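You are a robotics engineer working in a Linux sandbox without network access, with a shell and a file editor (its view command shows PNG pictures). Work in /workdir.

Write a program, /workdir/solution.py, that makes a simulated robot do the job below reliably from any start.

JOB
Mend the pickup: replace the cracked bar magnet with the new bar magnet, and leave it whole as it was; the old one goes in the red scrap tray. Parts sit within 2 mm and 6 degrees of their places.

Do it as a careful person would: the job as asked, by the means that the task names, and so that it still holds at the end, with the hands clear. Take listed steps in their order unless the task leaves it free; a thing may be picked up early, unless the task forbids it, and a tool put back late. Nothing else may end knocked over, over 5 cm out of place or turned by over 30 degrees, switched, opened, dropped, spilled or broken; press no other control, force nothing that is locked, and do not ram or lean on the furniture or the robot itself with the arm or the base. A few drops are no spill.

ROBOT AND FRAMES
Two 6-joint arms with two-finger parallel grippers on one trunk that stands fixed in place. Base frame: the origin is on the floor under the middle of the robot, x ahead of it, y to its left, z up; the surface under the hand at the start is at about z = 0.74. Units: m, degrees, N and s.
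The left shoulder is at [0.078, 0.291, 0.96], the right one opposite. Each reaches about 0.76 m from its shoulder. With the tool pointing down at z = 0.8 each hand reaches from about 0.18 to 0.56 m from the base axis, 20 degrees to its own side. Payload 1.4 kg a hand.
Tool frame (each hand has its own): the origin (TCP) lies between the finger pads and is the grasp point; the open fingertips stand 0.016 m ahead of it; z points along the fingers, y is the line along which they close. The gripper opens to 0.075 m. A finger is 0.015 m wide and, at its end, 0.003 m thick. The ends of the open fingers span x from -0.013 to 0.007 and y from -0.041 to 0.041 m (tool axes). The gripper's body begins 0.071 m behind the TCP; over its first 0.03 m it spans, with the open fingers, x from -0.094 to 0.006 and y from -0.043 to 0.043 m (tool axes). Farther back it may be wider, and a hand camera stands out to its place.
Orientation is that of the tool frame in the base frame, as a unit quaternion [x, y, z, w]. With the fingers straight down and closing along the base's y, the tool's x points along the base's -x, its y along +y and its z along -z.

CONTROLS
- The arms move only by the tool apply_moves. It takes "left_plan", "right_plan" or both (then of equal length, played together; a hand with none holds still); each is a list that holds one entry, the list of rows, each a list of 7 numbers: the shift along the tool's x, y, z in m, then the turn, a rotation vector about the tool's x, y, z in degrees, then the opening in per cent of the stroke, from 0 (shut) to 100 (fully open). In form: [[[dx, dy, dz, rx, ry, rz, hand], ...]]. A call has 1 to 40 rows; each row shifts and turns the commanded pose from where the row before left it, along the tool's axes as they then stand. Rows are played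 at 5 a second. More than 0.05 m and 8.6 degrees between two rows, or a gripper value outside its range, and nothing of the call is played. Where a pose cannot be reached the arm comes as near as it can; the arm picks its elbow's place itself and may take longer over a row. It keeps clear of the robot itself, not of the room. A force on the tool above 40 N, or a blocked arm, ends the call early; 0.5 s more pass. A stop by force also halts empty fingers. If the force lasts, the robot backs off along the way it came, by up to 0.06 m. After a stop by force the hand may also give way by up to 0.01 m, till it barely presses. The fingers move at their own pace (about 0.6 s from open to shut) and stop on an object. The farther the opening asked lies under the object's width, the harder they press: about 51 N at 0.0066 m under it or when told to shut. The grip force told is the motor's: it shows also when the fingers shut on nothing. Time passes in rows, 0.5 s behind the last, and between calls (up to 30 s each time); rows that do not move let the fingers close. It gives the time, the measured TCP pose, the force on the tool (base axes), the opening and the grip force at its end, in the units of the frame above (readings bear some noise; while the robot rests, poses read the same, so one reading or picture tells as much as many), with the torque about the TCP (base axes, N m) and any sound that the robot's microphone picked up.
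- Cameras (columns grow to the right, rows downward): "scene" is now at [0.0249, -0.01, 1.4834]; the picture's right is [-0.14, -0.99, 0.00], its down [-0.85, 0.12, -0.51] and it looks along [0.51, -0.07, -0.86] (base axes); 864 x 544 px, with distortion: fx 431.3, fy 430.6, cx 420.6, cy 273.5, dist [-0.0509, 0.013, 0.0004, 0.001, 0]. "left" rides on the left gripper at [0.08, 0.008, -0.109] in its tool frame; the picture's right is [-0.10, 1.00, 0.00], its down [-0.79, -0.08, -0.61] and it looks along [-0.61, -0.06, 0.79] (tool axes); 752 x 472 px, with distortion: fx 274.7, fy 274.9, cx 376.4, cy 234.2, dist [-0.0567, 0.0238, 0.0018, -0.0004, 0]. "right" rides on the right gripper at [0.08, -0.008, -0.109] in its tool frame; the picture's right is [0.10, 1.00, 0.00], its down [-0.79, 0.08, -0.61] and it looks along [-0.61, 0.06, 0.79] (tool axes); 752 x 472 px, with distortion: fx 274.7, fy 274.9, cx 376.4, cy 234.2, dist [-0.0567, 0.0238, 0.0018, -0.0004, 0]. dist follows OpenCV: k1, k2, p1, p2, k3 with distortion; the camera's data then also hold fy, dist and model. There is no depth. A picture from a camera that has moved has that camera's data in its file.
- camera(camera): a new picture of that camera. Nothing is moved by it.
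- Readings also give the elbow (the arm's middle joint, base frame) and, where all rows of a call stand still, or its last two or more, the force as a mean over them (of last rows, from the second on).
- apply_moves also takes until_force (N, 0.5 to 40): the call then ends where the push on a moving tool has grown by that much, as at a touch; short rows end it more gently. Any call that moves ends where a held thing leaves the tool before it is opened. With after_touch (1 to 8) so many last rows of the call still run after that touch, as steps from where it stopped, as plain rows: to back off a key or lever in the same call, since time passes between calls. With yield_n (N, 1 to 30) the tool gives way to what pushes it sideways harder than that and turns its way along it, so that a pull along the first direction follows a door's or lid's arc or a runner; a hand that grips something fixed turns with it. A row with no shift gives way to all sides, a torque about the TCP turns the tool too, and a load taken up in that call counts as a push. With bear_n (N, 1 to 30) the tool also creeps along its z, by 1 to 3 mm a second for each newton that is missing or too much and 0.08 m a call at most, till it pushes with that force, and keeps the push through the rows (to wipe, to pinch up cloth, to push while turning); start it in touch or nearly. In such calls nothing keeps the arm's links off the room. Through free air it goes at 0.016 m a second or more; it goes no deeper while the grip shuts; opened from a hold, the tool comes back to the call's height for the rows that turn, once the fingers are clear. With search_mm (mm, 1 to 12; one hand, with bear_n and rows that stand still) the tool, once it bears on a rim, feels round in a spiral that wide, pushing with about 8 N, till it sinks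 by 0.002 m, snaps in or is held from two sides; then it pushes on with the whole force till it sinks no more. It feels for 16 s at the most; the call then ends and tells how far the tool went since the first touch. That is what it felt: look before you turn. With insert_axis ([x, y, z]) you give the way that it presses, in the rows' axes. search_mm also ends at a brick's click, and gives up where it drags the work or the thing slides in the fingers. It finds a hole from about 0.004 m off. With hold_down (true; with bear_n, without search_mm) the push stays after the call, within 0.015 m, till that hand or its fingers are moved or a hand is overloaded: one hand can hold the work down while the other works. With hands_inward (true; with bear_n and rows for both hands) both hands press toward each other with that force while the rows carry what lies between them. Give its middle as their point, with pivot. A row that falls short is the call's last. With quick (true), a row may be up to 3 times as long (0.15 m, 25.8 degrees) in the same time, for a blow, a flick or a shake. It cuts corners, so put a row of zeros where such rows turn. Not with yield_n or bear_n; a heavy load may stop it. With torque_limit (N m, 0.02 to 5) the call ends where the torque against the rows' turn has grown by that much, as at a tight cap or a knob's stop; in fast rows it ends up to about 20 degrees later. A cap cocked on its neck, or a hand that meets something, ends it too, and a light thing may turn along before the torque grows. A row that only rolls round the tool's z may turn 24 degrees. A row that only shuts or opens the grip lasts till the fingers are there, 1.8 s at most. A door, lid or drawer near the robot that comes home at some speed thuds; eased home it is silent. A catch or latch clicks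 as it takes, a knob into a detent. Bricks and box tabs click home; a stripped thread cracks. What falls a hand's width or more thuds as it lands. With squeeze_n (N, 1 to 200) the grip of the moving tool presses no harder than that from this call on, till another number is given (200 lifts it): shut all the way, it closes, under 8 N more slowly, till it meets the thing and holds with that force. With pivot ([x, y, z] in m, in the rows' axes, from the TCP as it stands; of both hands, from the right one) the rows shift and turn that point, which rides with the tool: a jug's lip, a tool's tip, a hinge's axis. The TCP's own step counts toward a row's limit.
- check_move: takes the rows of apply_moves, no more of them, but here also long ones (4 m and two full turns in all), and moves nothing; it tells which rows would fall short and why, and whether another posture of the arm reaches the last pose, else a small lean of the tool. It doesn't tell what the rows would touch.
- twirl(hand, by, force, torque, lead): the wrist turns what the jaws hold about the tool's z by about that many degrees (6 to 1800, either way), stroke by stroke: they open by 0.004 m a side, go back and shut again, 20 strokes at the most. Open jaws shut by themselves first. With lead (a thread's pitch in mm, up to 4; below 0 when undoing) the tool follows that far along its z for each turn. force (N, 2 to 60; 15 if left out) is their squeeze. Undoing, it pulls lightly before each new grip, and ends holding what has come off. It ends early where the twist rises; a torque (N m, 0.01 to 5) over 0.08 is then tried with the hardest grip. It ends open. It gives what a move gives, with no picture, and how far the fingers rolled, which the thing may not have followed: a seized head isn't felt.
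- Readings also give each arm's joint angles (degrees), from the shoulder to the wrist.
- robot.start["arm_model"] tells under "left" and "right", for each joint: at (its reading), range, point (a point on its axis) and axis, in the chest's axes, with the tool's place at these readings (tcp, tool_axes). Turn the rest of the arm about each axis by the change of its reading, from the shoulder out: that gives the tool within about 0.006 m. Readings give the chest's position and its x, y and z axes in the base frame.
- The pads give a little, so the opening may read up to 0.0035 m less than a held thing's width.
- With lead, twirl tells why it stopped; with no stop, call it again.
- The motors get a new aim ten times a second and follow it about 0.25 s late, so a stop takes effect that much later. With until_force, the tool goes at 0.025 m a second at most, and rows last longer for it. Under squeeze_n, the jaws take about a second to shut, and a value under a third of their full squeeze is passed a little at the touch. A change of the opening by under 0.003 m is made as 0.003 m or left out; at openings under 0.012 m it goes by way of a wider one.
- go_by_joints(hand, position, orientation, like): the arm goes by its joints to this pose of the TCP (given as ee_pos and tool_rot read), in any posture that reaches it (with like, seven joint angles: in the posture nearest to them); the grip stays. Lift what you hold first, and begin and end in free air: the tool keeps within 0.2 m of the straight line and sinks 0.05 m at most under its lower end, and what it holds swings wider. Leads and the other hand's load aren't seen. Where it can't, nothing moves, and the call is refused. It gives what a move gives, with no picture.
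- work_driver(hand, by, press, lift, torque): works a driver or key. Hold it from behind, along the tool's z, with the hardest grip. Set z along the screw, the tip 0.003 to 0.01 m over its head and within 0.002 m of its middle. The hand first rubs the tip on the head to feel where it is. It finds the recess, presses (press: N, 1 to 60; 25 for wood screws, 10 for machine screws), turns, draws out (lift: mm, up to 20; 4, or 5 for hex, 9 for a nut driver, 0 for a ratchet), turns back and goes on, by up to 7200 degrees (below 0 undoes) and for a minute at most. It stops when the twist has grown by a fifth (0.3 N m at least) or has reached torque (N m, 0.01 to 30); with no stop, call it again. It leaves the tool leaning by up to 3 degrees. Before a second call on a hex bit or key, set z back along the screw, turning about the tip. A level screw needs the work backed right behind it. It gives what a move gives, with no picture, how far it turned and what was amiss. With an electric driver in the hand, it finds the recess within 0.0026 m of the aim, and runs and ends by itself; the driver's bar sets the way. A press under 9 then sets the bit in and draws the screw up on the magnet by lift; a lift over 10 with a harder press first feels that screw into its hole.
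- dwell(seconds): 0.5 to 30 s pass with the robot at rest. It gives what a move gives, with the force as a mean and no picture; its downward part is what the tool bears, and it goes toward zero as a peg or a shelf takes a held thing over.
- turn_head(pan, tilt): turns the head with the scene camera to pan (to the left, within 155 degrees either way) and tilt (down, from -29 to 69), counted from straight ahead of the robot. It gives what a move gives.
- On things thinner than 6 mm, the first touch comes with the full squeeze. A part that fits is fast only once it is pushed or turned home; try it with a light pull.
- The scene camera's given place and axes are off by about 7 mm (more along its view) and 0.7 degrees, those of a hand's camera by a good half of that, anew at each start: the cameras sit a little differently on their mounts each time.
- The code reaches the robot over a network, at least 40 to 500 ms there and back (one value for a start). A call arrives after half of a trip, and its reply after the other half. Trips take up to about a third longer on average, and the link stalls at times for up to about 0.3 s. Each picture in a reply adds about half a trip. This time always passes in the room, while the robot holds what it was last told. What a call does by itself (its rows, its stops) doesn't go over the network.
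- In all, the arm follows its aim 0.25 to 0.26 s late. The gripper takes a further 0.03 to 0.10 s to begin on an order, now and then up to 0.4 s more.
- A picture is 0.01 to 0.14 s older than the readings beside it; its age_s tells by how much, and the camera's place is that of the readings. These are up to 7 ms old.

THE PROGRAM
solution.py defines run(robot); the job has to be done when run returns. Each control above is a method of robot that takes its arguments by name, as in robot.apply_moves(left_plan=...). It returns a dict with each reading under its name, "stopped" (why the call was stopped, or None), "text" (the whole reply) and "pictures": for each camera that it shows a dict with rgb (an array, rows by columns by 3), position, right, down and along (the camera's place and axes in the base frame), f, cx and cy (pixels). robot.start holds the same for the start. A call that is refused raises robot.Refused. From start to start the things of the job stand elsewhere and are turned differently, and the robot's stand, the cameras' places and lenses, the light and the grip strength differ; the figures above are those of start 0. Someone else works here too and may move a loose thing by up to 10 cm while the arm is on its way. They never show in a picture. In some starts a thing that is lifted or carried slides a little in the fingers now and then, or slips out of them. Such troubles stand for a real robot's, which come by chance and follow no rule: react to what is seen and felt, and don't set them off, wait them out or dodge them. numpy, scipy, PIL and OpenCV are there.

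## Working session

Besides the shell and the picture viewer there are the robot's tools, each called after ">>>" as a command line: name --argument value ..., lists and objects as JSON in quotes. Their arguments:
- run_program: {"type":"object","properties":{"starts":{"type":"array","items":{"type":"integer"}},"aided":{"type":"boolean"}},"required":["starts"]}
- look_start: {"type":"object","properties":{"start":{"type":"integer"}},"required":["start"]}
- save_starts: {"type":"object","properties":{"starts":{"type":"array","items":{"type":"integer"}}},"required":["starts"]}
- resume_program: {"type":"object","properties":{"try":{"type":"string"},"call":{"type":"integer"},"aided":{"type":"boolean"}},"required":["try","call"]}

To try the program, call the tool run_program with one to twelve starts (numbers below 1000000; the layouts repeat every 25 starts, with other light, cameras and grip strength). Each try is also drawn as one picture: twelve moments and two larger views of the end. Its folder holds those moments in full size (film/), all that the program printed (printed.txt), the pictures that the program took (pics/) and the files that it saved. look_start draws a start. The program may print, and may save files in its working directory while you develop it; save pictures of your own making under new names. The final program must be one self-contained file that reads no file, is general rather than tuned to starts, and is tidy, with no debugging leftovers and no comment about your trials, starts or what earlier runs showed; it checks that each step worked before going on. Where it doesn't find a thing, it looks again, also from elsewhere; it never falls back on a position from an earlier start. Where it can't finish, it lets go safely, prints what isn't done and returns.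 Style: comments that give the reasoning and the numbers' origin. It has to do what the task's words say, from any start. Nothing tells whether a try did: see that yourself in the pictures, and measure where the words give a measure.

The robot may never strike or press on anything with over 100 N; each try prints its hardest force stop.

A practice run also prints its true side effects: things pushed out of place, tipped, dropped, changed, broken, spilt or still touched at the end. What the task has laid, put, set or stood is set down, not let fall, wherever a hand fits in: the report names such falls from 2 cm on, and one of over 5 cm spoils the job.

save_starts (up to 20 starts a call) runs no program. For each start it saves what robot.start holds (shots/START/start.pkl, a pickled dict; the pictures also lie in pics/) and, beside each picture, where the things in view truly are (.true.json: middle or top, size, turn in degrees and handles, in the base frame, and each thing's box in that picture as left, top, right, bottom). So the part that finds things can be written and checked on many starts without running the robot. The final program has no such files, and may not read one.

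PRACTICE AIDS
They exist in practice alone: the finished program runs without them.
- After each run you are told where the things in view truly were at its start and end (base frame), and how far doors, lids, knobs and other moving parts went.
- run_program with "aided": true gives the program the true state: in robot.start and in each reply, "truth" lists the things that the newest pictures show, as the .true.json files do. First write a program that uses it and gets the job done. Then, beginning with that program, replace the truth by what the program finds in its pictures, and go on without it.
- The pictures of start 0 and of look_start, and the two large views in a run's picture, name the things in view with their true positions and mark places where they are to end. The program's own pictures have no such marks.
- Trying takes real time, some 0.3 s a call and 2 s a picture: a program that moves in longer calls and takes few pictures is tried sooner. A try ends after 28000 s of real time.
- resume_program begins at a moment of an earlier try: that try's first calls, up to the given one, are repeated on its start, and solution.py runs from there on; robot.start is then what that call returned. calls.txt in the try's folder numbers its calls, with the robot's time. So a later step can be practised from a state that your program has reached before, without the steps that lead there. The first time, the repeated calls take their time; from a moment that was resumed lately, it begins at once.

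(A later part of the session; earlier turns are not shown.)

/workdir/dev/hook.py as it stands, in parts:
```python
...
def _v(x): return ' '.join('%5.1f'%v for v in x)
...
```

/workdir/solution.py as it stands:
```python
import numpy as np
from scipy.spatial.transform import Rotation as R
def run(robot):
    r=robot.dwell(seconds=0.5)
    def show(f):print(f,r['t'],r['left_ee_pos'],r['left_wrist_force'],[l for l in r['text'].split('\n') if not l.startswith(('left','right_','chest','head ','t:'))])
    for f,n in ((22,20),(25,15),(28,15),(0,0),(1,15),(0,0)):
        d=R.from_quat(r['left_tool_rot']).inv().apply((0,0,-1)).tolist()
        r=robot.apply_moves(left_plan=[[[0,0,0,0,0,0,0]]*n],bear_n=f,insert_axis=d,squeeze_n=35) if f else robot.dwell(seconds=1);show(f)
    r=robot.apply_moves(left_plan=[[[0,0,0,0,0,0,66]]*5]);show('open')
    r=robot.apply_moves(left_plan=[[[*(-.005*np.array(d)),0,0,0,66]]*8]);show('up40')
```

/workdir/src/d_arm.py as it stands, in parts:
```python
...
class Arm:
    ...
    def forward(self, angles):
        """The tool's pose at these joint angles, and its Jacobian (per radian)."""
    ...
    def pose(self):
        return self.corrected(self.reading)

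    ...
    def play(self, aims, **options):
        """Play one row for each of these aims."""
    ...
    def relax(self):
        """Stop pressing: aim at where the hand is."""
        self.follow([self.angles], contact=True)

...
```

```bash
cd /workdir && cat src/f_bench.py src/g_job.py; cat mk.sh lg.sh; cat dev/hook.py
```

```text
# ---------------------------------------------------------------- what is where, and how to get at it

CRACKED, NEW = "cracked magnet", "new magnet"
SHAPES = {"leaflet": LEAFLET, "tray": TRAY, "rest": REST, "sill": SILL, 
          "cover": COVER, "bobbin": BOBBIN, CRACKED: MAGNET, NEW: MAGNET}


class Grasp:
    """One way to hold a part: with which arm, and the tool's pose in the part's frame."""

    # How high over a part's underside the fingertips stay: they go right down for the thin magnet,
    # and for the bobbin, so as to hold both its flanges.
    TIPS = {MAGNET: 0, BOBBIN: 0, COVER: 6 * MM}

    def __init__(self, arm, shape, quarter, lean):
        self.arm, self.shape, self.lean, self.by_ends = arm, shape, lean, quarter % 2 == 1
        # A fingertip's lowest corner lies 16 mm ahead of the TCP and 6.4 mm toward the camera.
        height = self.TIPS[shape] + 16 * MM * np.cos(lean) + 6.4 * MM * np.sin(lean)
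        self.pose = frame(turn=(0, 0, quarter * np.pi / 2)) @ tool_pose((-10 * MM * np.sin(lean), 0, height), 0, lean)
        self.width = 2 * shape.size[0 if self.by_ends else 1]
        # Round the magnet the fingers open only so far that their tips stay over the 30 mm baseplate.
        self.opening = self.width + (9 if shape is MAGNET else 14) * MM
        # Flat pads leave a part free only to slide along them and to turn about their common axis.
        self.slide = spread(0.25, 1.5, 1.5, 1.5, 0.4, 0.4) if self.by_ends else spread(1.5, 0.25, 1.5, 0.4, 1.5, 0.4)
        self.outline = whole_hand(self.opening).points[::4]


class Bench:
    """The places of all things, and plans to move a part among them."""

    def __init__(self, arms):
        self.arms = arms
        self.place = {}
        self.seated = [CRACKED, "bobbin", "cover"]  # the parts in the pickup, from the bottom up
        self.room = None  # a map of how far the bare table reaches round each spot
        self.grasps = {shape: [Grasp(arm, shape, quarter, lean * DEG) for arm in arms
                               for quarter in range(0, 4, 1 if shape is MAGNET else 2) for lean in range(10, 41, 5)]
                       for shape, _ in LAYERS}

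    def shape(self, name):
        return PICKUP[len(self.seated)] if name == "pickup" else SHAPES[name]

    def seat(self, name):
        return raised(self.place["pickup"], dict(LAYERS)[SHAPES[name]])

    def in_tray(self, pose):
        return bool((np.abs((inv(self.place["tray"]) @ pose)[:2, 3]) < TRAY.size[:2]).all())

    def over_pickup(self, pose):
        return bool((np.abs((inv(self.place["pickup"]) @ pose)[:2, 3]) < PICKUP[0].size[:2]).all())

    def others(self, *names):
        """The shape and pose of each thing but the named ones; seated parts count with the pickup."""
        return [(self.shape(name), pose) for name, pose in self.place.items()
                if name not in names and name not in self.seated]

    def gap(self, points, *names):
        """The least distance of these points from the things but the named ones."""
        return min(shape.distance(apply(inv(pose), points)) for shape, pose in self.others(*names))

    def effort(self, name, grasp, pose):
        """How awkward it is to take or leave the part at this pose; infinite if it cannot be done."""
        tool = pose @ grasp.pose
        angles = grasp.arm.reach(tool)
        nested = self.over_pickup(pose)
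        if angles is None or (nested and grasp.by_ends):
            return np.inf
        spare = np.abs(grasp.arm.limits - angles[:, None]).min()
        outline = apply(tool, grasp.outline)
        motor = apply(tool @ grasp.arm.motor(angles), MOTOR.points[::4])
        gap = min(self.gap(outline[outline[:, 2] > pose[2, 3] + 4 * MM], name, "pickup" if nested else name),
                  # The wrist also has to get there from above, and its place is known less well.
                  self.gap(np.r_[motor, motor + (0, 0, 0.05)], name) - 0.012)
        # The hand's seen pose may yet differ by some degrees and millimetres from the planned one.
        if spare < 8 or angles[2] < 33 or gap < 5 * MM:
            return np.inf
        # An elbow that is bent by less than 55 degrees moves the hand unevenly.
        return (max(grasp.lean / DEG / 10, grasp.lean / DEG / 3 - 7) + max(0, 55 - angles[2]) / 4 + max(0, 20 - spare) / 4
                + max(0, 0.02 - gap) / (3 * MM) + 3 * grasp.by_ends)

    def options(self, name, poses, grasps=None):
        """For each grasp that serves at one of these poses: the least effort, and that pose; easiest first."""
        found = {}
        for grasp in self.grasps[SHAPES[name]] if grasps is None else grasps:
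            effort, pose = min(((self.effort(name, grasp, pose), pose) for pose in poses), key=lambda e: e[0])
            if effort < np.inf:
                found[grasp] = effort, pose
        return dict(sorted(found.items(), key=lambda item: item[1][0]))

    def free_spots(self, name, near, yaw, apart=10):
        """Poses on the table that leave room for the fingers round the part, the nearest first.

        They lie so many cells of the map apart."""
        shape = SHAPES[name]
        rim = apply(frame(turn=(0, 0, yaw)), ring(*shape.size[:2] / MM, 3, shape.size[1] / MM))
        rim = np.r_[rim, (rim + np.roll(rim, 1, 0)) / 2]
        cells = np.argwhere(self.room[::apart, ::apart] > 0.036) * apart * Survey.CELL + Survey.ORIGIN
        for x, y in cells[norm(cells - near, axis=1).argsort()]:
            points = rim + (x, y, TABLE)
            room = self.room[tuple(((points[:, :2] - Survey.ORIGIN) / Survey.CELL).astype(int).T)]
            if room.min() > 0.03 and self.gap(points, name) > (0.028 if shape is MAGNET else 0.035):
                yield flat(x, y, yaw)

    def plan(self, name, target, held=None):
        """The grasp and the goal for moving a part to the "pickup", the "tray" or the "table".

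        Where no grasp serves well at both ends, the goal is a spot on the table from which one does."""
        pose = self.place[name]
        takes = {held: (0, pose)} if held else self.options(name, [pose])
        if target == "pickup":  # only the magnet is the same either way round
            goals = [self.seat(name) @ frame(turn=(0, 0, a)) for a in ((0, np.pi) if name == NEW else (0,))]
        elif target == "tray":
            goals = [raised(self.place["tray"], 4 * MM) @ frame(turn=(0, 0, a)) for a in np.arange(8) * np.pi / 4]
        else:  # toward the arm's own side, so that the middle stays free for passing things between the hands
            near = pose[:2, 3] + (-0.08, 0.12 if all(g.arm.hand == "left" for g in list(takes)[:1]) else -0.12)
            goals = list(islice((spot for spot in self.free_spots(name, near, heading(pose))
                                 if any(self.effort(name, grasp, spot) < 5 for grasp in takes)), 6))
        leaves = self.options(name, goals) if goals else {}
        plans = [(takes[grasp][0] + leaves[grasp][0], grasp, leaves[grasp][1]) for grasp in takes if grasp in leaves]
        if not any(effort < 9 for effort, _, _ in plans):
            plans += self.relays(name, takes, leaves)
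        if not plans:
            raise Trouble(f"neither hand can bring the {name} to the {target}")
        return min(plans, key=lambda plan: plan[0])[1:]

    def relays(self, name, takes, leaves):
        """Plans that lay the part down on the way, where both arms reach well, to take it anew."""
        takes, leaves = ({grasp: options[grasp][0] for grasp in list(options)[:8]} for options in (takes, leaves))
        plans = []
        for yaw in np.arange(8) * np.pi / 4:
            for spot in islice(self.free_spots(name, np.array([0.38, 0.0]), yaw, 15), 12):
                there = self.options(name, [spot], [*takes, *leaves])
                onward = min((leaves[grasp] + there[grasp][0] for grasp in leaves if grasp in there), default=None)
                plans += [(takes[grasp] + there[grasp][0] + onward, grasp, spot)
                          for grasp in takes if grasp in there and onward is not None]
        return plans

    def route(self, arm, goal, outline, *names):
        """The ways up, across and down to the goal, as low as the things in between allow."""
        for height in np.arange(0.02, 0.25, 0.01):
            start, end = (raised(pose, max(0, TABLE + height - apply(pose, outline)[:, 2].min()))
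                          for pose in (arm.pose, goal))
            up, last = arm.line(arm.pose, start, arm.angles), arm.reach(end)
            down = None if up is None or last is None else arm.line(end, goal, last)
            if down is None:
                continue
            across = np.linspace(up[-1], last, 2 + int(np.abs(last - up[-1]).max() / 2))
            swept = np.vstack([apply(arm.corrected(arm.forward(angles)[0]),
                                     np.r_[outline, apply(arm.motor(angles), MOTOR.points[::4])]) for angles in across])
            # On its way the arm strays by up to about a centimetre.
            if swept[:, 2].min() > TABLE + 0.015 and self.gap(swept[swept[:, 2] < TABLE + 0.3], *names) > 0.015:
                return [way for way in (up, across, down) if len(way) > 1]
        raise Trouble(f"there is no clear way for the {arm.hand} hand")


# ---------------------------------------------------------------- the job

SQUEEZE = 20  # N: holds the cover against its snap, and is gentle on the winding and the cracked magnet
FAR = spread(10, 10, 8, 2.5, 2.5, 3)  # how far a thing may be from where a hand expects it after a long move
NEAR = spread(2.5, 2.5, 2.5, 1, 1, 1)  # and after a short one


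class Job:
    def __init__(self, robot):
        self.robot = robot
        self.arms = [Arm(robot, "left"), Arm(robot, "right")]
        self.bench = Bench(self.arms)
        self.held = None  # the name of the part in a hand, its grasp, and its pose in the tool frame

    # ------------------------------------------------------------ getting about

    @staticmethod
    def aside(arm):
        """Where an arm is out of the head's view of the table, and out of the other arm's way."""
        return tool_pose((0.21, 0.33 if arm.hand == "left" else -0.33, 1.0), 0, 10 * DEG)

    def withdraw(self, arm):
        if norm((inv(self.aside(arm)) @ arm.pose)[:3, 3]) > 0.05:
            self.travel(arm, self.aside(arm))

    def travel(self, arm, goal):
        outline, names = whole_hand(arm.opening).points[::4], []
        if self.held:
            name, _, hold = self.held
            outline, names = np.r_[outline, apply(hold, SHAPES[name].points[::2])], [name]
        for way in self.bench.route(arm, goal, outline, *names):
            arm.follow(way)

    # ------------------------------------------------------------ looking

    def head_views(self):
        """Surveys of the table: straight on, and then from other angles for as long as they are asked for."""
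        for pan, tilt in [(3, 56), (15, 50), (-12, 62)]:
            self.robot.turn_head(pan=pan, tilt=tilt)
            view = Survey(Picture(self.robot.camera(camera="scene")["pictures"]["scene"]))
            for arm in self.arms:
                view.claim(whole_hand(arm.opening + 0.03), arm.pose)
                view.claim(MOTOR, arm.pose @ arm.motor(arm.angles))
            yield view

    def survey(self):
        """Find all things with the head's camera."""
        bench = self.bench
        for view in self.head_views():
            found = {}
            if "pickup" in bench.place:  # its board is screwed to the table
                view.claim(bench.shape("pickup"), bench.place["pickup"])
            else:
                found["pickup"] = view.find(bench.shape("pickup"), view.dull)
            for name, mask in [("leaflet", view.other), ("tray", view.red), ("rest", view.pale),
                               ("cover", view.pale), ("bobbin", view.dark), (NEW, view.dark), (CRACKED, view.dull)]:
                if name not in bench.seated and not (name == CRACKED and self.scrapped()):
                    found[name] = view.find(SHAPES[name], mask)
            for name, pose in found.items():
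                if pose is not None:
                    if name in bench.place and pose[:2, 0] @ bench.place[name][:2, 0] < 0 and name != "leaflet":
                        pose = pose @ frame(turn=(0, 0, np.pi))
                    bench.place[name] = pose
            bare = cv2.morphologyEx(view.from_above(view.bare), cv2.MORPH_CLOSE, np.ones((4, 4))) > 0.5
            bench.room = cv2.distanceTransform(np.pad(bare, 1).astype(np.uint8), cv2.DIST_L2, 5)[1:-1, 1:-1] * view.CELL
            missing = [name for name, pose in found.items() if pose is None]
            if not missing:
                for name in bench.seated:
                    bench.place[name] = bench.seat(name)
                if "sill" not in bench.place:
                    bench.place["sill"] = view.picture.locate(SILL, bench.place["pickup"],
                                                              spread(6, 6, 2, 0.3, 0.3, 1), 15)[0]
                return
        raise Trouble("the head's camera does not find the " + ", ".join(missing))

    def scrapped(self):
        return CRACKED in self.bench.place and self.bench.in_tray(self.bench.place[CRACKED])

    def sight(self, arm, picture, name, doubt):
        """Find a thing that lies level in a hand's picture, and learn from it how the hand truly stands."""
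        shape, expected = self.bench.shape(name), self.bench.place[name]
        if shape is MAGNET:  # too small to tell the hand's tilt
            doubt = doubt * (1, 1, 1, 0.05, 0.05, 1)
        pose, match = picture.locate(shape, expected, doubt, 100 if doubt[0] > 5 * MM else 10)
        if match < 0.62:  # right fits mostly reach this; wrong ones stay under it
            pose, match = max((pose, match), picture.locate(shape, expected, 2 * doubt, 200), key=lambda f: f[1])
        if match < 0.48:
            raise Trouble(f"the {arm.hand} hand does not see the {name} where it was")
        if name != "pickup":  # only the pickup is fixed
            self.bench.place[name] = flat(*pose[:2, 3], heading(pose), expected[2, 3])
        arm.learn_pose(self.bench.place[name] @ inv(pose) @ arm.pose)
        picture.move(arm.pose @ arm.mount)

    def see_held(self, arm, check=True):
        """A picture from the hand that holds a part; with check, the part's place in the fingers is measured.

        That is not for close over the baseplate, which mirrors the part."""
        name, grasp, hold = self.held
        picture, pose = arm.look(), arm.pose @ hold
        match = picture.fit(grasp.shape, pose, pose, 0.02 * NEAR, (1.5,))[1]
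        # One picture hardly tells a part's distance, so it is first taken to have only swung in the fingers.
        for scale, guesses in [((1, 1, 0.05, 1, 2, 1), 15), (3, 45)] if check else []:
            slid, better = picture.locate(grasp.shape, arm.pose @ hold, grasp.slide * scale, guesses)
            if better > match + (0.15 if guesses > 15 else 0.03):
< truncated lines 260-281 >
...  # A turn about the upright counts by what it does to a part's ends, 30 mm out.
            miss = np.hypot(miss, 0.03 * twist(goal @ inv(arm.pose))[5])
            if MM < height < 0.012 and miss < aside * (1 + step / 12):  # the longer it takes, the less is asked
                return goal
            # Steps that all lead downward keep the joints on one side of their play.
            drop = 9 * MM if miss < 2 * aside else 4 * MM
            arm.nudge(arm.slanted(gate, 0.014 if height < 4 * MM else max(height - drop, min(height, 6 * MM))))
        raise Trouble(f"the {arm.hand} hand does not settle over its goal")

    def pick(self, name, grasp):
        arm, bench = grasp.arm, self.bench
        mark = "pickup" if name in bench.seated else name

        def look(doubt=NEAR):
            self.sight(arm, arm.look(), mark, doubt)
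            return bench.place[name] @ grasp.pose

        clear = grasp.shape.size[2] - Grasp.TIPS[grasp.shape]  # so far up, the fingertips pass over the part
        grounded = grasp.shape is MAGNET or (grasp.shape is BOBBIN and name not in bench.seated)
        arm.set_opening(grasp.opening)
        self.travel(arm, raised(bench.place[name] @ grasp.pose, clear + 0.045))
        goal = self.steer(arm, look, look(FAR), clear - 2 * MM, 1.8 * MM)
        if grounded:
            arm.sink(goal, clear - 2 * MM, 8 * MM)
        else:
            for _ in range(6):
                arm.nudge(raised(goal, -MM))
                goal = look()
                if -4 * MM < arm.pose[2, 3] - goal[2, 3] < 1.2 * MM:
                    break
        arm.set_opening(0, squeeze_n=SQUEEZE)
        arm.relax()
        if abs(arm.opening - grasp.width) > 4 * MM:
            raise Trouble(f"the fingers missed the {name}")
        # Fingertips that stand on the table are level with the part's underside; one picture tells that badly.
        doubt = grasp.slide * (2, 2, 0.05 if grounded else 1, 1, 1, 1)
        pose = arm.look().locate(grasp.shape, arm.pose @ inv(grasp.pose), doubt, 40)[0]
        self.held = name, grasp, inv(arm.pose) @ pose
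        if name in bench.seated:
            bench.seated.remove(name)
        # Straight up until the part is over the pins, 44 mm high; from the table, just off it.
        arm.move(raised(arm.pose, max(0.02, TABLE + 0.06 - bench.place[name][2, 3] if mark == "pickup" else 0)))
        self.see_held(arm)

    def let_go(self):
        name, grasp, hold = self.held
        arm = grasp.arm
        arm.relax()
        self.bench.place[name] = arm.pose @ hold
        arm.set_opening(grasp.opening)
        self.held = None

    def lay_down(self, goal):
        """Set the held part down on the table or in the tray."""
        name, grasp, _ = self.held
        arm, bench = grasp.arm, self.bench
        if bench.in_tray(goal):
            within = inv(bench.place["tray"]) @ goal
            self.travel(arm, raised(goal, 0.045) @ inv(self.held[2]))
            self.sight(arm, self.see_held(arm), "tray", FAR)
            goal = bench.place["tray"] @ within
            arm.move(raised(goal, 0.015) @ inv(self.held[2]))
        else:
            self.travel(arm, raised(goal, 0.02) @ inv(self.held[2]))
            self.see_held(arm)
        arm.move(raised(goal, 8 * MM) @ inv(self.held[2]))
        arm.sink(goal @ inv(self.held[2]), 6 * MM, 0.02)
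        self.let_go()
        pose = bench.place[name]
        bench.place[name] = flat(*pose[:2, 3], heading(pose), goal[2, 3])
        arm.move(raised(arm.pose, grasp.shape.size[2] + 0.02))
        self.sight(arm, arm.look(), name, FAR)

    def insert(self, seat):
        """Lower the held part into its seat in the pickup."""
        name, grasp, _ = self.held
        arm, bench = grasp.arm, self.bench

        # How high over its seat a part first meets what guides it: the spacers, the pins, the bobbin.
        entry = {MAGNET: 4.5 * MM, BOBBIN: 8 * MM, COVER: 18.6 * MM}[grasp.shape]
        # How likely the part fits at each spot round where it seems to; the hold is known least lengthwise.
        spots = np.mgrid[-4:4.1:0.2, -4:4.1:0.2].transpose(1, 2, 0) * MM
        chance = (1 + ((spots / (0.9 * MM, 0.5 * MM)) ** 2).sum(2) / 3) ** -2.5

        def look(doubt=NEAR):
            self.sight(arm, self.see_held(arm, doubt is FAR), "pickup", doubt)
            spot = spots.reshape(-1, 2)[cv2.GaussianBlur(chance, (0, 0), 3).argmax()]
            return seat @ frame((*spot, 0)) @ inv(self.held[2])

        self.travel(arm, raised(seat, entry + 0.035) @ inv(self.held[2]))
        for _ in range(8):
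            arm.sink(self.steer(arm, look, look(FAR), entry, 0.6 * MM), entry, 8 * MM)
            look()
            landed = (inv(seat) @ arm.pose @ self.held[2])[:3, 3]
            self.landed(name, seat)
            if landed[2] < (5 * MM if name == "cover" else 1.5 * MM):
                break
            chance *= 1 - 0.85 * np.exp(-(norm(spots - landed[:2], axis=2) / (0.8 * MM)) ** 4)
            arm.move(raised(arm.pose, entry + 0.028 - landed[2]))
        else:
            raise Trouble(f"the {name} does not go into its seat")
        if name == "cover":
            self.press_home(arm)
        self.let_go()
        bench.seated.append(name)
        bench.place[name] = seat
        arm.move(raised(arm.pose, grasp.shape.size[2] + 0.02))
        self.sight(arm, arm.look(), "pickup", NEAR * 2)

    def landed(self, name, seat):
        pass

    def press_home(self, arm):
        down = (inv(arm.pose)[:3, :3] @ (0, 0, -1)).tolist()
        arm.play([arm.aim] * 20, bear_n=10, insert_axis=down)

    # ------------------------------------------------------------ the order of work

    def next_step(self):
        """The part to move next and where to, or None when all is done."""
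        seated, whole = self.bench.seated, [NEW, "bobbin", "cover"]
        if seated != whole[:len(seated)]:
            return seated[-1], "tray" if seated[-1] == CRACKED else "table"
        if not self.scrapped():
            return CRACKED, "tray"
        return (whole[len(seated)], "pickup") if seated != whole else None

    def begin(self):
        """Take the arms aside, survey the table, and learn from the first pictures how the hands stand."""
        pictures = [Picture(self.robot.start["pictures"][arm.hand], arm.pose @ arm.mount) for arm in self.arms]
        starts = [arm.reading for arm in self.arms]
        for arm in self.arms:
            arm.follow([arm.reach(self.aside(arm))])
        self.survey()
        for arm, picture, start in zip(self.arms, pictures, starts):
            picture.in_front = [(fingers(arm.opening), start, 2 * MM)]
            pose, match = picture.locate(PICKUP[3], self.bench.place["pickup"], spread(20, 20, 20, 3.5, 3.5, 3.5), 120)
            if match > 0.6:
                arm.learn_pose(self.bench.place["pickup"] @ inv(pose) @ start, start)

    def transfer(self, name, target):
        grasp, goal = self.bench.plan(name, target)
        for arm in self.arms:
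            if arm is not grasp.arm:
                self.withdraw(arm)
        self.pick(name, grasp)
        if self.bench.over_pickup(goal):
            self.insert(goal)
        else:
            self.lay_down(goal)

    def recover(self):
        if self.held:
            name, grasp, _ = self.held
            grasp.arm.play([grasp.arm.aim] * 4)
            if abs(grasp.arm.opening - grasp.width) < 4 * MM:
                self.lay_down(self.bench.plan(name, "table", grasp)[1])
            self.held = None
        for arm in self.arms:
            if arm.pose[2, 3] < TABLE + 0.1:
                arm.move(raised(arm.pose, TABLE + 0.12 - arm.pose[2, 3]))
            self.withdraw(arm)
        self.survey()

    def work(self):
        self.begin()
        troubles = 0
        while (step := self.next_step()) and troubles < 3:
            try:
                self.transfer(*step)
            except Trouble:
                troubles += 1
                self.recover()
        for arm in self.arms:
            self.withdraw(arm)


def run(robot):
    Job(robot).work()
cd /workdir; cat src/*.py dev/hook.py > solution.py
if [ -n "$1" ]; then python3 -c "
import pickle,base64;S=pickle.load(open('runs/$1/states.pkl','rb'))
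if $2 not in S:print(sorted(S))
print('_RESUME=%r;_CALL=$2;_GO_ON=${3:-0}'%base64.b64encode(S[$2]),file=open('solution.py','a'))"; fi
[ -n "$4" ] && cat $4 >> solution.py
python3 -c "import ast;ast.parse(open('solution.py').read())"
# lg.sh [run-glob] [from-line] : compact log
r=${1:-$(ls -d runs/* | tail -1 | cut -d/ -f2)}
grep -v 'move \|nudge \|travel \|grip ' runs/$r/log.txt | grep -v '  see ' | sed 's/\.0 / /g;s/  */ /g' | tail -n +${2:-1} | cut -c1-230


# ======== development hook
import pickle as _pk, traceback as _tb, time as _time
_F=open('log.txt','w');_FITS=[];_S=dict(n=0,t=0,pic=None)
def _v(x): return ' '.join('%5.1f'%v for v in x)
def _md(M): return _v(twist(M)/spread(1,1,1,1,1,1))
def _say(*a): print('%3d %5.0f'%(_S['n'],_S['t']),*a,file=_F,flush=True)
def _nm(sh):
    for n,s in [*SHAPES.items(),*((f'P{k}',p) for k,p in enumerate(PICKUP))]:
        if s is sh: return n.split()[-1]
    return 'fingers'
class _Robot:
    def __init__(s,r): s.r=r;s.start=r.start;s.Refused=r.Refused
    def __getattr__(s,k):
        f=getattr(s.r,k)
        def g(**kw):
            o=f(**kw);_S['n']+=1;_S['t']=o.get('t',_S['t'])
            if k=='camera':_S['pic']='%03d_%s'%(_S['n'],kw['camera'])
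            if k=='camera' and o.get('truth'):
                T=o['truth'];T=T['things'] if isinstance(T,dict) else T
                _S['truth']={t['name']:t for t in T if 'centre' in t}
            for l in o['text'].split('\n'):
                if l.startswith('heard') or 'leant' in l:_say('   ',l)
            if o.get('stopped'):_say('    STOP',o['stopped'])
            return o
        return g
def _true(name):
    t=_S.get('truth',{}).get({NEW:'new bar magnet',CRACKED:'cracked bar magnet','bobbin':'wound bobbin','cover':'pickup cover'}[name])
    if not t:return ''
    return 'TRUE %.1f %.1f z %.1f yaw %.1f tilt %.1f'%(*np.multiply(t['centre'],1000)-(0,0,740),t['yaw'],t['tilt'])
_loc=Picture.locate
def _locate(s,shape,expected,doubt,*a):
    r=_loc(s,shape,expected,doubt,*a)
    if s.size[0]<800 and _S.get('quiet')!=1:
        _say('      see %-7s %.2f'%(_nm(shape),r[1]),_md(inv(expected)@r[0]))
    _FITS.append((_S['pic'],_nm(shape),expected,r[0],r[1],s.pose,[(x.pieces,p,m) for x,p,m in s.in_front],shape.pieces if _nm(shape)=='fingers' else None))
    return r
Picture.locate=_locate
def _wrap(cls,k,show):
    f=getattr(cls,k)
    def g(s,*a,**kw):
        t=show(s,*a,**kw)
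        if t:_say(t)
        return f(s,*a,**kw)
    setattr(cls,k,g)
def _after(cls,k,show):
    f=getattr(cls,k)
    def g(s,*a,**kw):
        r=f(s,*a,**kw);_say(show(s,r,*a,**kw));return r
    setattr(cls,k,g)
def _mv(k):
    f=getattr(Arm,k)
    def g(s,goal,*a,**kw):
        p=s.pose;n=_S.get('mv',0);f(s,goal,*a,**kw);q=s.pose
        if _S.get('mv',0)!=n:return
        _S['mv']=n+1
        _say('    %-5s'%k,_v(1000*(goal-p)[:3,3]),'|',_v(twist(goal@inv(p))[3:]/DEG),' left',_v(1000*(goal-q)[:3,3]),'|',_v(twist(goal@inv(q))[3:]/DEG),' F',_v(s.reply[s.hand+'_wrist_force']))
    setattr(Arm,k,g)
_mv('move');_mv('nudge')
_sh=Job.see_held
def _see_held(J,arm,*a):
    h=J.held[2];q=_S.get('quiet');_S['quiet']=1
    try:r=_sh(J,arm,*a)
    finally:_S['quiet']=q
    if np.abs(J.held[2]-h).max()>1e-6:_say('      SLID',_md(inv(h)@J.held[2]),' '.join('%.2f'%f[4] for f in _FITS[-2:]),_true(J.held[0]))
    return r
Job.see_held=_see_held
_wrap(Job,'pick',lambda s,n,g:f'PICK {n} {g.arm.hand} lean {g.lean/DEG:.0f} ends {g.by_ends} at {_md(s.bench.place[n])}')
_wrap(Job,'lay_down',lambda s,g:f'LAY {_md(g)}')
_wrap(Job,'insert',lambda s,g:'INSERT')
_wrap(Job,'travel',lambda s,a,g:f'  travel {a.hand} err {_md(a.error)}')
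_after(Job,'landed',lambda s,r,n,p:f'  LANDED {_md(inv(p)@s.held[1].arm.pose@s.held[2])} {_true(n)}')
_st=Job.steer
def _steer(arm,look,goal,entry,aside):
    o=[]
    def lk():
        q=_S.get('quiet');_S['quiet']=1
        try:g=look()
        finally:_S['quiet']=q
        gate=raised(g,entry);h=arm.pose[2,3]-gate[2,3];d=(arm.pose-arm.slanted(gate,h))[:2,3]/MM;u=g[:2,3]-arm.pivots[0,:2];u/=norm(u)
        o.append('%.1f %.1f h%.0f y%.1f'%(d@u,u[0]*d[1]-u[1]*d[0],h/MM,twist(arm.pose@inv(g))[5]/DEG));_S['g']=g;return g
    try:return _st(arm,lk,goal,entry,aside)
    finally:_say('  steer',' | '.join(o),' m%.2f'%_FITS[-1][4],'tilt',_v(twist(arm.pose@inv(_S['g']))[3:5]/DEG),'elbow %.0f'%arm.angles[2])
Job.steer=staticmethod(_steer)
_after(Job,'survey',lambda s,r:'SURVEY '+'; '.join('%s %.0f %.0f %.0f'%(n,*1000*p[:2,3],heading(p)/DEG) for n,p in s.bench.place.items()))
_after(Arm,'set_opening',lambda s,r,o,**k:'  grip %.1f -> %.1f'%(1000*o,1000*s.opening))
_ti=Trouble.__init__
def _tinit(s,*a): _ti(s,*a);_say('TROUBLE',*a);print(_S['n'],*a)
Trouble.__init__=_tinit
def _enc(J,x):
    if isinstance(x,Grasp):return ('G',[k for k,v in enumerate(LAYERS) if v[0] is x.shape][0],J.bench.grasps[x.shape].index(x) if x in J.bench.grasps[x.shape] else None)
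    if isinstance(x,tuple):return ('T',*[_enc(J,v) for v in x])
    return x
def _dec(J,x):
    if isinstance(x,tuple):return J.bench.grasps[LAYERS[x[1]][0]][x[2]] if x[0]=='G' else tuple(_dec(J,v) for v in x[1:])
    return x
_ST={}
def _saver(k):
    f=getattr(Job,k)
    def g(J,*a):
        _ST.setdefault(_S['n'],_pk.dumps(dict(fn=k,args=_enc(J,a),job={n:_enc(J,v) for n,v in J.__dict__.items() if n not in('robot','arms','bench')},arms=[{n:v for n,v in A.__dict__.items() if n not in('robot','reply')} for A in J.arms],bench={n:(v.astype(np.float16) if n=='room' else v) for n,v in J.bench.__dict__.items() if n not in('arms','grasps')})))
        return f(J,*a)
    setattr(Job,k,g)
for _k in('transfer','insert','lay_down','recover'):_saver(_k)
def _restore(robot):
    import base64,zlib
    D=_pk.loads(zlib.decompress(base64.b64decode(_RESUME)));J=Job.__new__(Job);J.robot=robot;J.arms=[]
    for d in D['arms']:
        A=Arm.__new__(Arm);A.__dict__.update(d);A.robot=robot;A.reply=robot.start;J.arms.append(A)
    J.bench=Bench(J.arms);J.bench.__dict__.update(D['bench']);J.bench.room=J.bench.room.astype(np.float32)
    J.__dict__.update({n:_dec(J,v) for n,v in D['job'].items()});_S['n']=_CALL
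    return J,D['fn'],_dec(J,D['args'])
def _resumed(robot):
    J,fn,a=_restore(robot)
    try:getattr(J,fn)(*a)
    except Trouble:
        if not _GO_ON:return
        J.recover()
    if _GO_ON:Job.begin=lambda s:0;J.work()
_RESUME=None
_run=run
def run(robot):
    try: (_resumed if _RESUME else _run)(_Robot(robot))
    except Exception as e:
        _F.write(_tb.format_exc());print('EXC',repr(e))
    finally:
        _say('END cpu %.0f'%_time.process_time());_pk.dump(_FITS,open('fits.pkl','wb'));_F.close()
        import zlib;_pk.dump({k:zlib.compress(v) for k,v in _ST.items()},open('states.pkl','wb'))
```

```bash
cd /workdir && sed -n 96,135p src/g_job.py; cat dev/ov.py; cat dev/r3.py; cat dev/d8.py; cat dev/p1.py; cat dev/u.py
```

```text
        That is not for close over the baseplate, which mirrors the part."""
        name, grasp, hold = self.held
        picture, pose = arm.look(), arm.pose @ hold
        match = picture.fit(grasp.shape, pose, pose, 0.02 * NEAR, (1.5,))[1]
        # One picture hardly tells a part's distance, so it is first taken to have only swung in the fingers.
        for scale, guesses in [((1, 1, 0.05, 1, 2, 1), 15), (3, 45)] if check else []:
            slid, better = picture.locate(grasp.shape, arm.pose @ hold, grasp.slide * scale, guesses)
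            if better > match + (0.15 if guesses > 15 else 0.03):
                pose, match = slid, better
        if (check and match < 0.35) or abs(arm.opening - grasp.width) > 4 * MM:
            raise Trouble(f"the {name} is not in the fingers as it should be")
        self.held = name, grasp, inv(arm.pose) @ pose
        picture.in_front.append((grasp.shape, pose, 1.5 * MM))
        return picture

    # ------------------------------------------------------------ fine work

    @staticmethod
    def steer(arm, look, goal, entry, aside):
        """Line the hand up, to within aside, for passing at the height entry over the pose that look() gives."""
        angles = arm.reach(goal)
        if angles is None:
            raise Trouble(f"the {arm.hand} arm does not reach {goal[:3, 3].round(3)}")
        arm.follow([arm.nudged(arm.slanted(raised(goal, entry), 0.024), angles)])
        for step in range(14):
            goal = look()
            gate = raised(goal, entry)
            height = arm.pose[2, 3] - gate[2, 3]
            miss = norm((arm.slanted(gate, height) - arm.pose)[:2, 3])
            # A turn about the upright counts by what it does to a part's ends, 30 mm out.
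            miss = np.hypot(miss, 0.03 * twist(goal @ inv(arm.pose))[5])
            if MM < height < 0.012 and miss < aside * (1 + step / 12):  # the longer it takes, the less is asked
                return goal
            # Steps that all lead downward keep the joints on one side of their play.
            drop = 9 * MM if miss < 2 * aside else 4 * MM
            arm.nudge(arm.slanted(gate, 0.014 if height < 4 * MM else max(height - drop, min(height, 6 * MM))))
        raise Trouble(f"the {arm.hand} hand does not settle over its goal")

    def pick(self, name, grasp):
# ov.py run cols zoom call[:crop]...
exec(open('/workdir/dev/u.py').read())
def load(run):
    run=glob.glob(f'/workdir/runs/{run}')[0];F=pickle.load(open(run+'/fits.pkl','rb'))
    calls=[int(l.split()[0]) for l in open(run+'/calls.txt') if 'camera' in l]
    files=[f for f in sorted(glob.glob(run+'/pics/*.png'),key=lambda f:int(os.path.basename(f).split('_')[0])) if '/000_' not in f]
    return F,dict(zip(calls[::-1],files[::-1]))
SH={**{n.split()[-1]:s for n,s in SHAPES.items()},**{f'P{k}':p for k,p in enumerate(PICKUP)}}
def pic_of(f,file):
    p=Picture(loadpic(file),f[5]);p.in_front=[(Shape(x),P,m) for x,P,m in f[6]];return p
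if __name__=='__main__':
    F,files=load(sys.argv[1]);ims=[];z=float(sys.argv[3])
    for a in sys.argv[4:]:
        c,*cr=a.split(':');c=int(c);cr=tuple(map(int,cr[0].split(','))) if cr else (235,40,515,320)
        fs=[f for f in F if f[0] and int(f[0].split('_')[0])==c]
        p=Picture(loadpic(files[c]));im=draw(p,[],cr,z,f'{c} '+' '.join('%s %.2f'%(f[1],f[4]) for f in fs))
        for k,f in enumerate(fs):
            p=pic_of(f,files[c]);B=SH[f[1]] if f[7] is None else Shape(f[7]);it=[(B,f[3])]
            L=[p.project(f[3],p.visible_edges(B,f[3])[0])]
            if k==0 and p.in_front and p.size[0]<800:
                B,P,_=p.in_front[0];keep=p.in_front;p.in_front=[];L.append(p.project(P,p.visible_edges(B,P)[0]))
            for j,U in enumerate(L):
                for u in (U-cr[:2]+.5)*z-.5:
                    if np.abs(u).max()<1e4: cv2.circle(im,(int(u[0]*16),int(u[1]*16)),13,(255,255,0) if j else [(255,0,255),(0,255,0),(0,0,255)][k%3],-1,cv2.LINE_AA,4)
        ims.append(im)
    sheet(ims,int(sys.argv[2]))
exec(open('/workdir/dev/ov.py').read().split("if __name__")[0])
F,files=load(sys.argv[1]);nm=sys.argv[2];g=Grasp(None,SH[nm],0,10*DEG);last=None
for f in F:
    if f[1]==nm and f[0] and f[6] and int(sys.argv[3])<=int(f[0].split('_')[0])<=int(sys.argv[4]):
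        h=inv(f[6][0][1])@f[3];h=g.pose@h
        if h[0,0]<0:h=h@frame(turn=(0,0,np.pi))
        print(f[0],'%.2f'%f[4],mmdeg(h))
exec(open('/workdir/dev/u.py').read())
ims=[]
for s in S10:
    L=pickle.load(open(f'runs/010_start{s}/log.pkl','rb'));t0=time.time()
    e=[e for e in L if e[0]=='pic'][0];p=Picture(e[3]);T=truth(s);V=Survey(p);it=[];o=''
    lo=p.locate
    def spy(*a):
        r=lo(*a);Q.append(r[1]);return r
    p.locate=spy
    for n,sh,m in(('pickup cover',PICKUP[3],V.other&~V.red),('pickup leaflet',LEAFLET,V.other),('red scrap tray',TRAY,V.red),('magnet rest',REST,V.pale),('c',COVER,V.pale),('b',BOBBIN,V.dark),('new bar magnet',MAGNET,V.dark),('m',MAGNET,V.dark)):
        Q=[];M=V.find(sh,m);o+=' |%s %s'%(n.split()[-1][:4],','.join('%d'%(100*q) for q in Q))
        if M is None:continue
        it.append((sh,M))
        if n not in T:o+=' FALSE';continue
        if sh is LEAFLET:M=M@frame((0,.0765,0))
        o+=' (%d %d %.0f)'%(*(1000*(M[:2,3]-T[n]['centre'][:2])),(heading(M)/DEG-T[n]['yaw']+90)%180-90)
    print(s,o,'%.1fs'%(time.time()-t0))
    p.rgb=p.rgb*.6+100*np.dstack([V.red|V.pale,V.pale,V.dark])+30*V.top[...,None]
    if s in(1,7,11,19,22,24):ims.append(draw(p,it,(30,20,830,520),1))
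sheet(ims,2)
# offline planning for all layouts
exec(open('/workdir/dev/u.py').read())
class Rb: pass
r=Rb();r.start=pickle.load(open('shots/0/start.pkl','rb'))
arms=[Arm(r,'left'),Arm(r,'right')];B=Bench(arms)
N={'pickup cover':'pickup','pickup leaflet':'leaflet','red scrap tray':'tray','magnet rest':'rest','new bar magnet':NEW}
for s in map(int,sys.argv[1:]) if sys.argv[1:] else range(25):
    T=truth(s);B.seated=[CRACKED,'bobbin','cover'];B.place={N[n]:flat(*t['centre'][:2],t['yaw']*DEG) for n,t in T.items() if n in N}
    if 'leaflet' in B.place:B.place['leaflet']=B.place['leaflet']@frame((0,-.0765,0))
    B.place['sill']=B.place['pickup']
    for n in B.seated:B.place[n]=B.seat(n)
    c=np.indices(Survey.SIZE).reshape(2,-1).T*Survey.CELL+Survey.ORIGIN;q=apply(inv(B.place['pickup']),np.c_[c,0*c[:,0]])
    B.room=np.minimum(np.minimum(q[:,1]+.19,.3-q[:,1]),.5-np.abs(q[:,0]-.1)).reshape(Survey.SIZE).clip(0)
    J=Job.__new__(Job);J.bench=B;o='';t0=time.time()
    for k in range(12):
        st=J.next_step()
        if not st:break
        g,G=B.plan(*st);n=st[0]
        o+=' |%s %s%d%s e%.0f+%.0f'%(n[:3],g.arm.hand[0],round(g.lean/DEG),'E'*g.by_ends,B.effort(n,g,B.place[n]),B.effort(n,g,G))
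        if n in B.seated:B.seated.remove(n)
        B.place[n]=G
        if B.over_pickup(G):B.seated.append(n)
        elif not B.in_tray(G):o+=' (%.2f,%.2f,%d)'%(*G[:2,3],round(heading(G)/DEG))
    print(s,o,'%.0fs'%(time.time()-t0),flush=True)
import sys,glob,json,pickle,time,os
import numpy as np,cv2
np.set_printoptions(precision=2,suppress=True,linewidth=220,formatter={'float':lambda x:'%6.2f'%x})
for f in sorted(glob.glob('/workdir/src/*.py')): exec(compile(open(f).read(),f,'exec'))
def loadpic(f):
    d=json.load(open(f[:-4]+'.json'));d['rgb']=cv2.imread(f)[:,:,::-1].copy();return d
def draw(pic,items,crop=(215,0,535,280),z=3,txt=''):
    im=cv2.resize(np.clip(pic.rgb[crop[1]:crop[3],crop[0]:crop[2]],0,255).astype(np.uint8),None,fx=z,fy=z,interpolation=cv2.INTER_CUBIC)
    for k,(B,M) in enumerate(items):
        for u in (pic.project(M,pic.visible_edges(B,M)[0])-crop[:2]+.5)*z-.5:
            if np.abs(u).max()<1e4: cv2.circle(im,(int(u[0]*16),int(u[1]*16)),13,[(255,0,255),(0,255,0),(0,0,255),(255,255,0)][k%4],-1,cv2.LINE_AA,4)
    cv2.putText(im,txt,(4,14),0,.5,(255,255,255),1)
    return im
def sheet(ims,cols,f='/workdir/pics/m1.png'):
    h=max(m.shape[0] for m in ims);w=max(m.shape[1] for m in ims);W=np.zeros((h*((len(ims)+cols-1)//cols),w*cols,3),np.uint8)
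    for i,m in enumerate(ims):W[i//cols*h:i//cols*h+m.shape[0],i%cols*w:i%cols*w+m.shape[1]]=m
    cv2.imwrite(f,W[:,:,::-1])
def mmdeg(M): return twist(M)/spread(1,1,1,1,1,1)
S10=[1,2,7,8,11,13,17,19,21,22,23,24]
def toolpose(e):
    M=np.eye(4);M[:3,:3]=e[5];M[:3,3]=e[4];return M
def calibrate(D,keys,groups,reaches,lam=.1,verbose=True):
    """groups: list of dict(pose, expected, doubt, views=[(pic, make(D)->Shape, cachekey)])"""
    x0=np.array([D[k] for k in keys],float);x=x0.copy();nx=len(x);lam=np.array([lam.get(k,.1) if isinstance(lam,dict) else lam for k in keys])
    for r in reaches:
        D={**D,**dict(zip(keys,x))};cache={};H=np.zeros((nx+6*len(groups),)*2);g=np.zeros(len(H));E=[]
        for j,G in enumerate(groups):
            M=G['pose'];s=slice(nx+6*j,nx+6*j+6)
            for p,mk,ck in G['views']:
                if ck not in cache:
                    B=mk(D);dP=[]
                    for k in keys:
                        for h in(-.003,.003):
                            B2=mk({**D,k:D[k]+h})
                            if len(B2.points)==len(B.points):dP.append((B2.points-B.points)/h);break
                        else: dP.append(0*B.points)
                    cache[ck]=B,np.array(dP),{tuple(q):i for i,q in enumerate(B.points)}
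                B,dP,ix=cache[ck];P,A=p.visible_edges(B,M)
                if len(P)<15:continue
                i=[ix[tuple(q)] for q in P];u,n=p.edge_normals(M,P,A);q,w=p.nearest_edges(u,n,r);f=lambda M,X:((p.project(M,X)-q)*n).sum(1);e=f(M,P)
                J=np.array([(f(M,P+.01*dP[a][i])-e)/.01 for a in range(nx)]+[(f(M@frame(d[:3],d[3:]),P)-e)/1e-5 for d in np.eye(6)*1e-5]).T
                W=w/(1+(e/(.3*r))**2);id_=np.r_[np.arange(nx),np.arange(s.start,s.stop)]
                H[np.ix_(id_,id_)]+=J.T@(J*W[:,None]);g[id_]+=J.T@(W*e);E+=list(e[w>.5])
            H[s,s]+=np.diag(G['doubt']**-2);g[s]+=twist(inv(G['expected'])@M)*G['doubt']**-2
        H[:nx,:nx]+=np.diag(lam);g[:nx]+=lam*(x-x0);d=-np.linalg.solve(H,g);x=x+d[:nx]
        for j,G in enumerate(groups):G['pose']=G['pose']@frame(d[nx+6*j:][:3],d[nx+6*j+3:][:3])
    if verbose:print({k:round(float(v),2) for k,v in zip(keys,x)},round(float(np.median(np.abs(E))),3))
    return {**D,**dict(zip(keys,x))}
def truth(s):
    T={}
    for k in (s%25,s%25+25):
        for f in glob.glob(f'/workdir/shots/{k}/pics/*.true.json'):
            for t in json.load(open(f))['things']:
                if 'centre' in t: T[t['name']]=t
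    return T
```

View /workdir/start0/pics/000_scene.png

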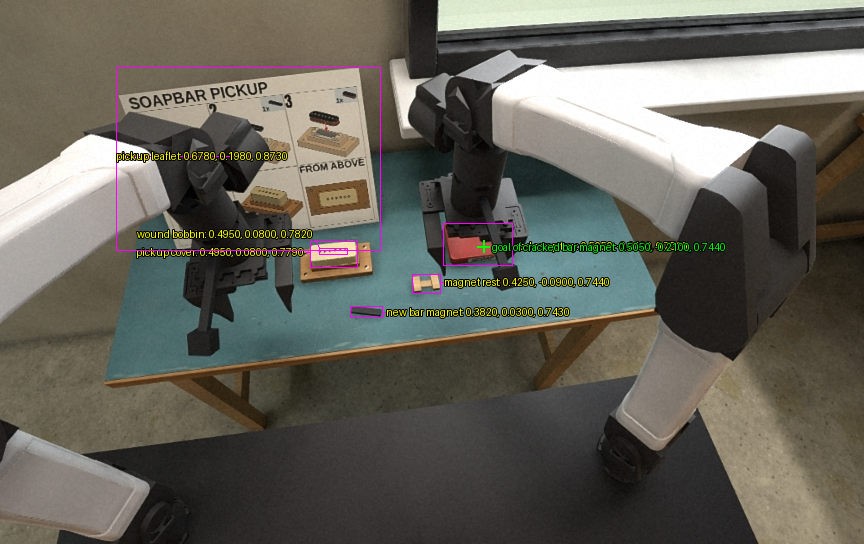

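```bash
cd /workdir && ls runs | tail -5; ls dev; tail -32 solution.py | cut -c1-220; cat runs/040*/printed.txt | head -40; cat runs/039*/printed.txt | head -30
```

```text
036_start2
037_start2
038_start2
039_start2
040_start2
a1.py
b1.py
b2.py
b3.py
c1.py
c2.py
c3.pkl
c3.py
c4.py
c5.py
c_pic_old.py
core0.py
d1.py
d10.py
d11.py
d12.py
d13.py
d14.py
d15.py
d16.py
d17.py
d2.py
d3.py
d4.py
d5.py
d6.py
d7.py
d8.py
d9.py
e1.py
e2.py
e3.py
f1.py
hook.py
kin.py
mont.py
ov.py
p1.py
q1.py
q2.py
q3.py
q4.pkl
q4.py
q5.py
r1.py
r2.py
r3.py
t1.py
t10.py
t11.py
t12.py
t2.py
t3.py
t4.py
t5.py
t6.py
t7.py
t8.py
t9.py
u.py
v0.py
import numpy as np
from scipy.spatial.transform import Rotation as R
def run(robot):
    r=robot.dwell(seconds=0.5)
    def show(f):print(f,r['t'],r['left_ee_pos'],r['left_wrist_force'],[l for l in r['text'].split('\n') if not l.startswith(('left','right_','chest','head ','t:'))])
    for f,n in ((22,20),(25,15),(28,15),(0,0),(1,15),(0,0)):
        d=R.from_quat(r['left_tool_rot']).inv().apply((0,0,-1)).tolist()
        r=robot.apply_moves(left_plan=[[[0,0,0,0,0,0,0]]*n],bear_n=f,insert_axis=d,squeeze_n=35) if f else robot.dwell(seconds=1);show(f)
    r=robot.apply_moves(left_plan=[[[0,0,0,0,0,0,66]]*5]);show('open')
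    r=robot.apply_moves(left_plan=[[[*(-.005*np.array(d)),0,0,0,66]]*8]);show('up40')
22 468.7 [0.5509, 0.1228, 0.7825] [-5.8, 1.8, 20.4] []
25 472.3 [0.5504, 0.1231, 0.7803] [-11.1, 3.5, 24.1] ['heard: snap']
28 476.0 [0.5507, 0.123, 0.7793] [-14.2, 4.1, 27.3] []
0 477.6 [0.5507, 0.123, 0.7793] [-13.7, 4.0, 28.2] []
1 481.3 [0.5495, 0.1234, 0.7856] [-2.1, -1.3, 6.8] []
0 482.9 [0.5495, 0.1234, 0.7854] [-3.5, -0.7, 6.9] []
open 484.6 [0.544, 0.1234, 0.7856] [-2.5, -1.6, 7.9] []
up40 486.9 [0.5507, 0.1236, 0.8049] [-2.5, 1.4, 0.2] []
10 [0.5502, 0.1234, 0.7858] [-2.7, -0.4, 9.0] None ["left joints allow a turn about the tool's z of: [40.0, -40.0]"]
15 [0.5506, 0.123, 0.784] [-3.0, 0.8, 14.7] None ["left joints allow a turn about the tool's z of: [40.0, -50.0]"]
20 [0.5507, 0.1229, 0.7823] [-5.5, 1.7, 19.9] None ["left joints allow a turn about the tool's z of: [40.0, -50.0]"]
25 [0.5506, 0.123, 0.7803] [-11.3, 2.9, 25.5] None ["left joints allow a turn about the tool's z of: [40.0, -50.0]", 'heard: snap']
30 [0.5507, 0.123, 0.778] [-15.1, 4.9, 29.6] None ["left joints allow a turn about the tool's z of: [40.0, -40.0]"]
```

```bash
cd /workdir && cat > dev/t13.py <<'EOF'
def _press(J,arm):
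    a0=arm.aim.copy();q0=arm.angles.copy()
    def show(t):
        Jc=arm.forward(arm.angles)[1];w=np.r_[arm.reply['left_wrist_force'],arm.reply['left_moment']]
        print(t,'F',w,'err',_v(arm.aim-arm.angles),'tau',' '.join('%.2f'%v for v in -Jc.T@w),'z %.1f'%(1000*arm.pose[2,3]),'snap' in arm.reply['text'])
    show('0');print('lag',_v(arm.lag))
    arm.play([a0],squeeze_n=35)
    K=np.array([80,80,80,10,10,10.])
    for F in (10,18,26,34):
        d=arm.forward(q0)[1][2]*-F/K/DEG
        s=arm.aim.copy();arm.play([s+(a0+d-s)*min(1,k/5) for k in range(1,9)]);show(F)
        if 'snap' in arm.reply['text']:break
    arm.relax();show('relax')
Job.press_home=_press
EOF
sh mk.sh 038_start2 221 0 dev/t13.py
```

```text
(no output)
```

>>> resume_program --try "038_start2" --call 221 --aided true

```text
start 2: the program ran to its end; ended at 464 s after 38 calls; force stops 0; side effects: soap cover is still touched; picture: runs/041_start2/film.png
truly, at the start (base frame, m): new bar magnet middle [0.452, 0.205, 0.743], turned -75.0 degrees; wound bobbin middle [0.545, 0.13, 0.782], turned -90.0 degrees; pickup cover middle [0.545, 0.13, 0.779], turned -90.0 degrees; red scrap tray top [0.555, -0.16, 0.744], turned -90.0 degrees; magnet rest middle [0.475, -0.04, 0.744], turned -90.0 degrees; red scrap tray middle [0.555, -0.16, 0.752], turned -90.0 degrees
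truly, at the end (base frame, m): wound bobbin middle [0.545, 0.129, 0.782], turned -90.0 degrees; pickup cover middle [0.545, 0.13, 0.779], turned -90.0 degrees; cracked bar magnet middle [0.558, -0.161, 0.747], turned 0.0 degrees; red scrap tray top [0.555, -0.16, 0.744], turned -90.0 degrees; magnet rest middle [0.475, -0.04, 0.744], turned -90.0 degrees; pickup leaflet middle [0.72, 0.269, 0.873], turned -83.0 degrees; red scrap tray middle [0.555, -0.16, 0.752], turned -90.0 degrees
0 F [ 2.5  -0.3   6.2  -0.07 -0.11 -0.02] err   0.3   1.2   0.3  -1.1  -0.3   0.1 tau 0.28 3.65 2.46 0.82 -0.14 0.17 z 786.1 False
lag   0.3   0.8  -1.0   0.5  -0.3   0.3
10 F [ 1.10e+00  4.00e-01  1.29e+01 -1.10e-01 -7.00e-02 -1.00e-02] err   0.2   4.8   1.4   0.5  -0.9   0.1 tau 0.38 6.72 3.75 0.51 -0.18 0.10 z 783.0 False
18 F [-4.00e-01  7.00e-01  1.97e+01 -5.00e-02  0.00e+00 -1.00e-02] err   0.2   7.7   2.1   1.8  -1.2   0.2 tau 0.26 9.75 5.00 0.15 -0.23 0.03 z 780.4 False
26 F [ 9.00e-01  7.00e-01  2.53e+01 -1.80e-01 -3.60e-01  2.00e-02] err   0.2  10.0   3.8   2.3  -1.6   0.4 tau 0.52 13.09 7.12 0.84 -0.38 0.13 z 775.8 False
259 the left arm stopped: stopped in row 5 (left hand): the arm was blocked (hand on something outside); the commanded pose is now the measured one
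```

```bash
cd /workdir && sh lg.sh; ls runs/041_start2; tail -5 runs/041_start2/calls.txt | cut -c1-300
```

```text
221 0 INSERT
232 421 steer -0.6 0.3 h21 y0 | -0.2 1.1 h3 y-0.2 | -0.4 0.6 h23 y-0.1 | 0.3 0.2 h6 y-0.1 m0.78 tilt 1 0.3 elbow 44
235 426 LANDED -0.4 -0 18 -0.3 1.1 -0.2 TRUE 545 133 z 60 yaw -90 tilt 2.0
237 429 SLID -2.5 0.3 2.4 0.2 1.2 -0.4 0.41 0.74 TRUE 549 131 z 101 yaw -90 tilt 2.0
247 441 steer -1.4 -0.1 h22 y-0.2 | -0.4 0.3 h18 y-0 | 1.2 0.3 h3 y-0.1 | 1 0.3 h20 y-0 | -0.6 0.4 h7 y0.2 m0.77 tilt 0.7 0.8 elbow 43
254 454 LANDED 0.2 0.3 0.8 -0.7 0.9 0.1 TRUE 545 130 z 40 yaw -90 tilt 1.0
259 464 STOP stopped in row 5 (left hand): the arm was blocked (hand on something outside); the commanded pose is now the measured one
259 464 TROUBLE the left arm stopped: stopped in row 5 (left hand): the arm was blocked (hand on something outside); the commanded pose is now the measured one
259 464 END cpu 8
calls.txt
film
film.png
fits.pkl
log.txt
pics
printed.txt
solution.py
states.pkl
255 455.3 s apply_moves
256 457.6 s apply_moves
257 459.8 s apply_moves
258 462.1 s apply_moves
259 463.6 s apply_moves
```

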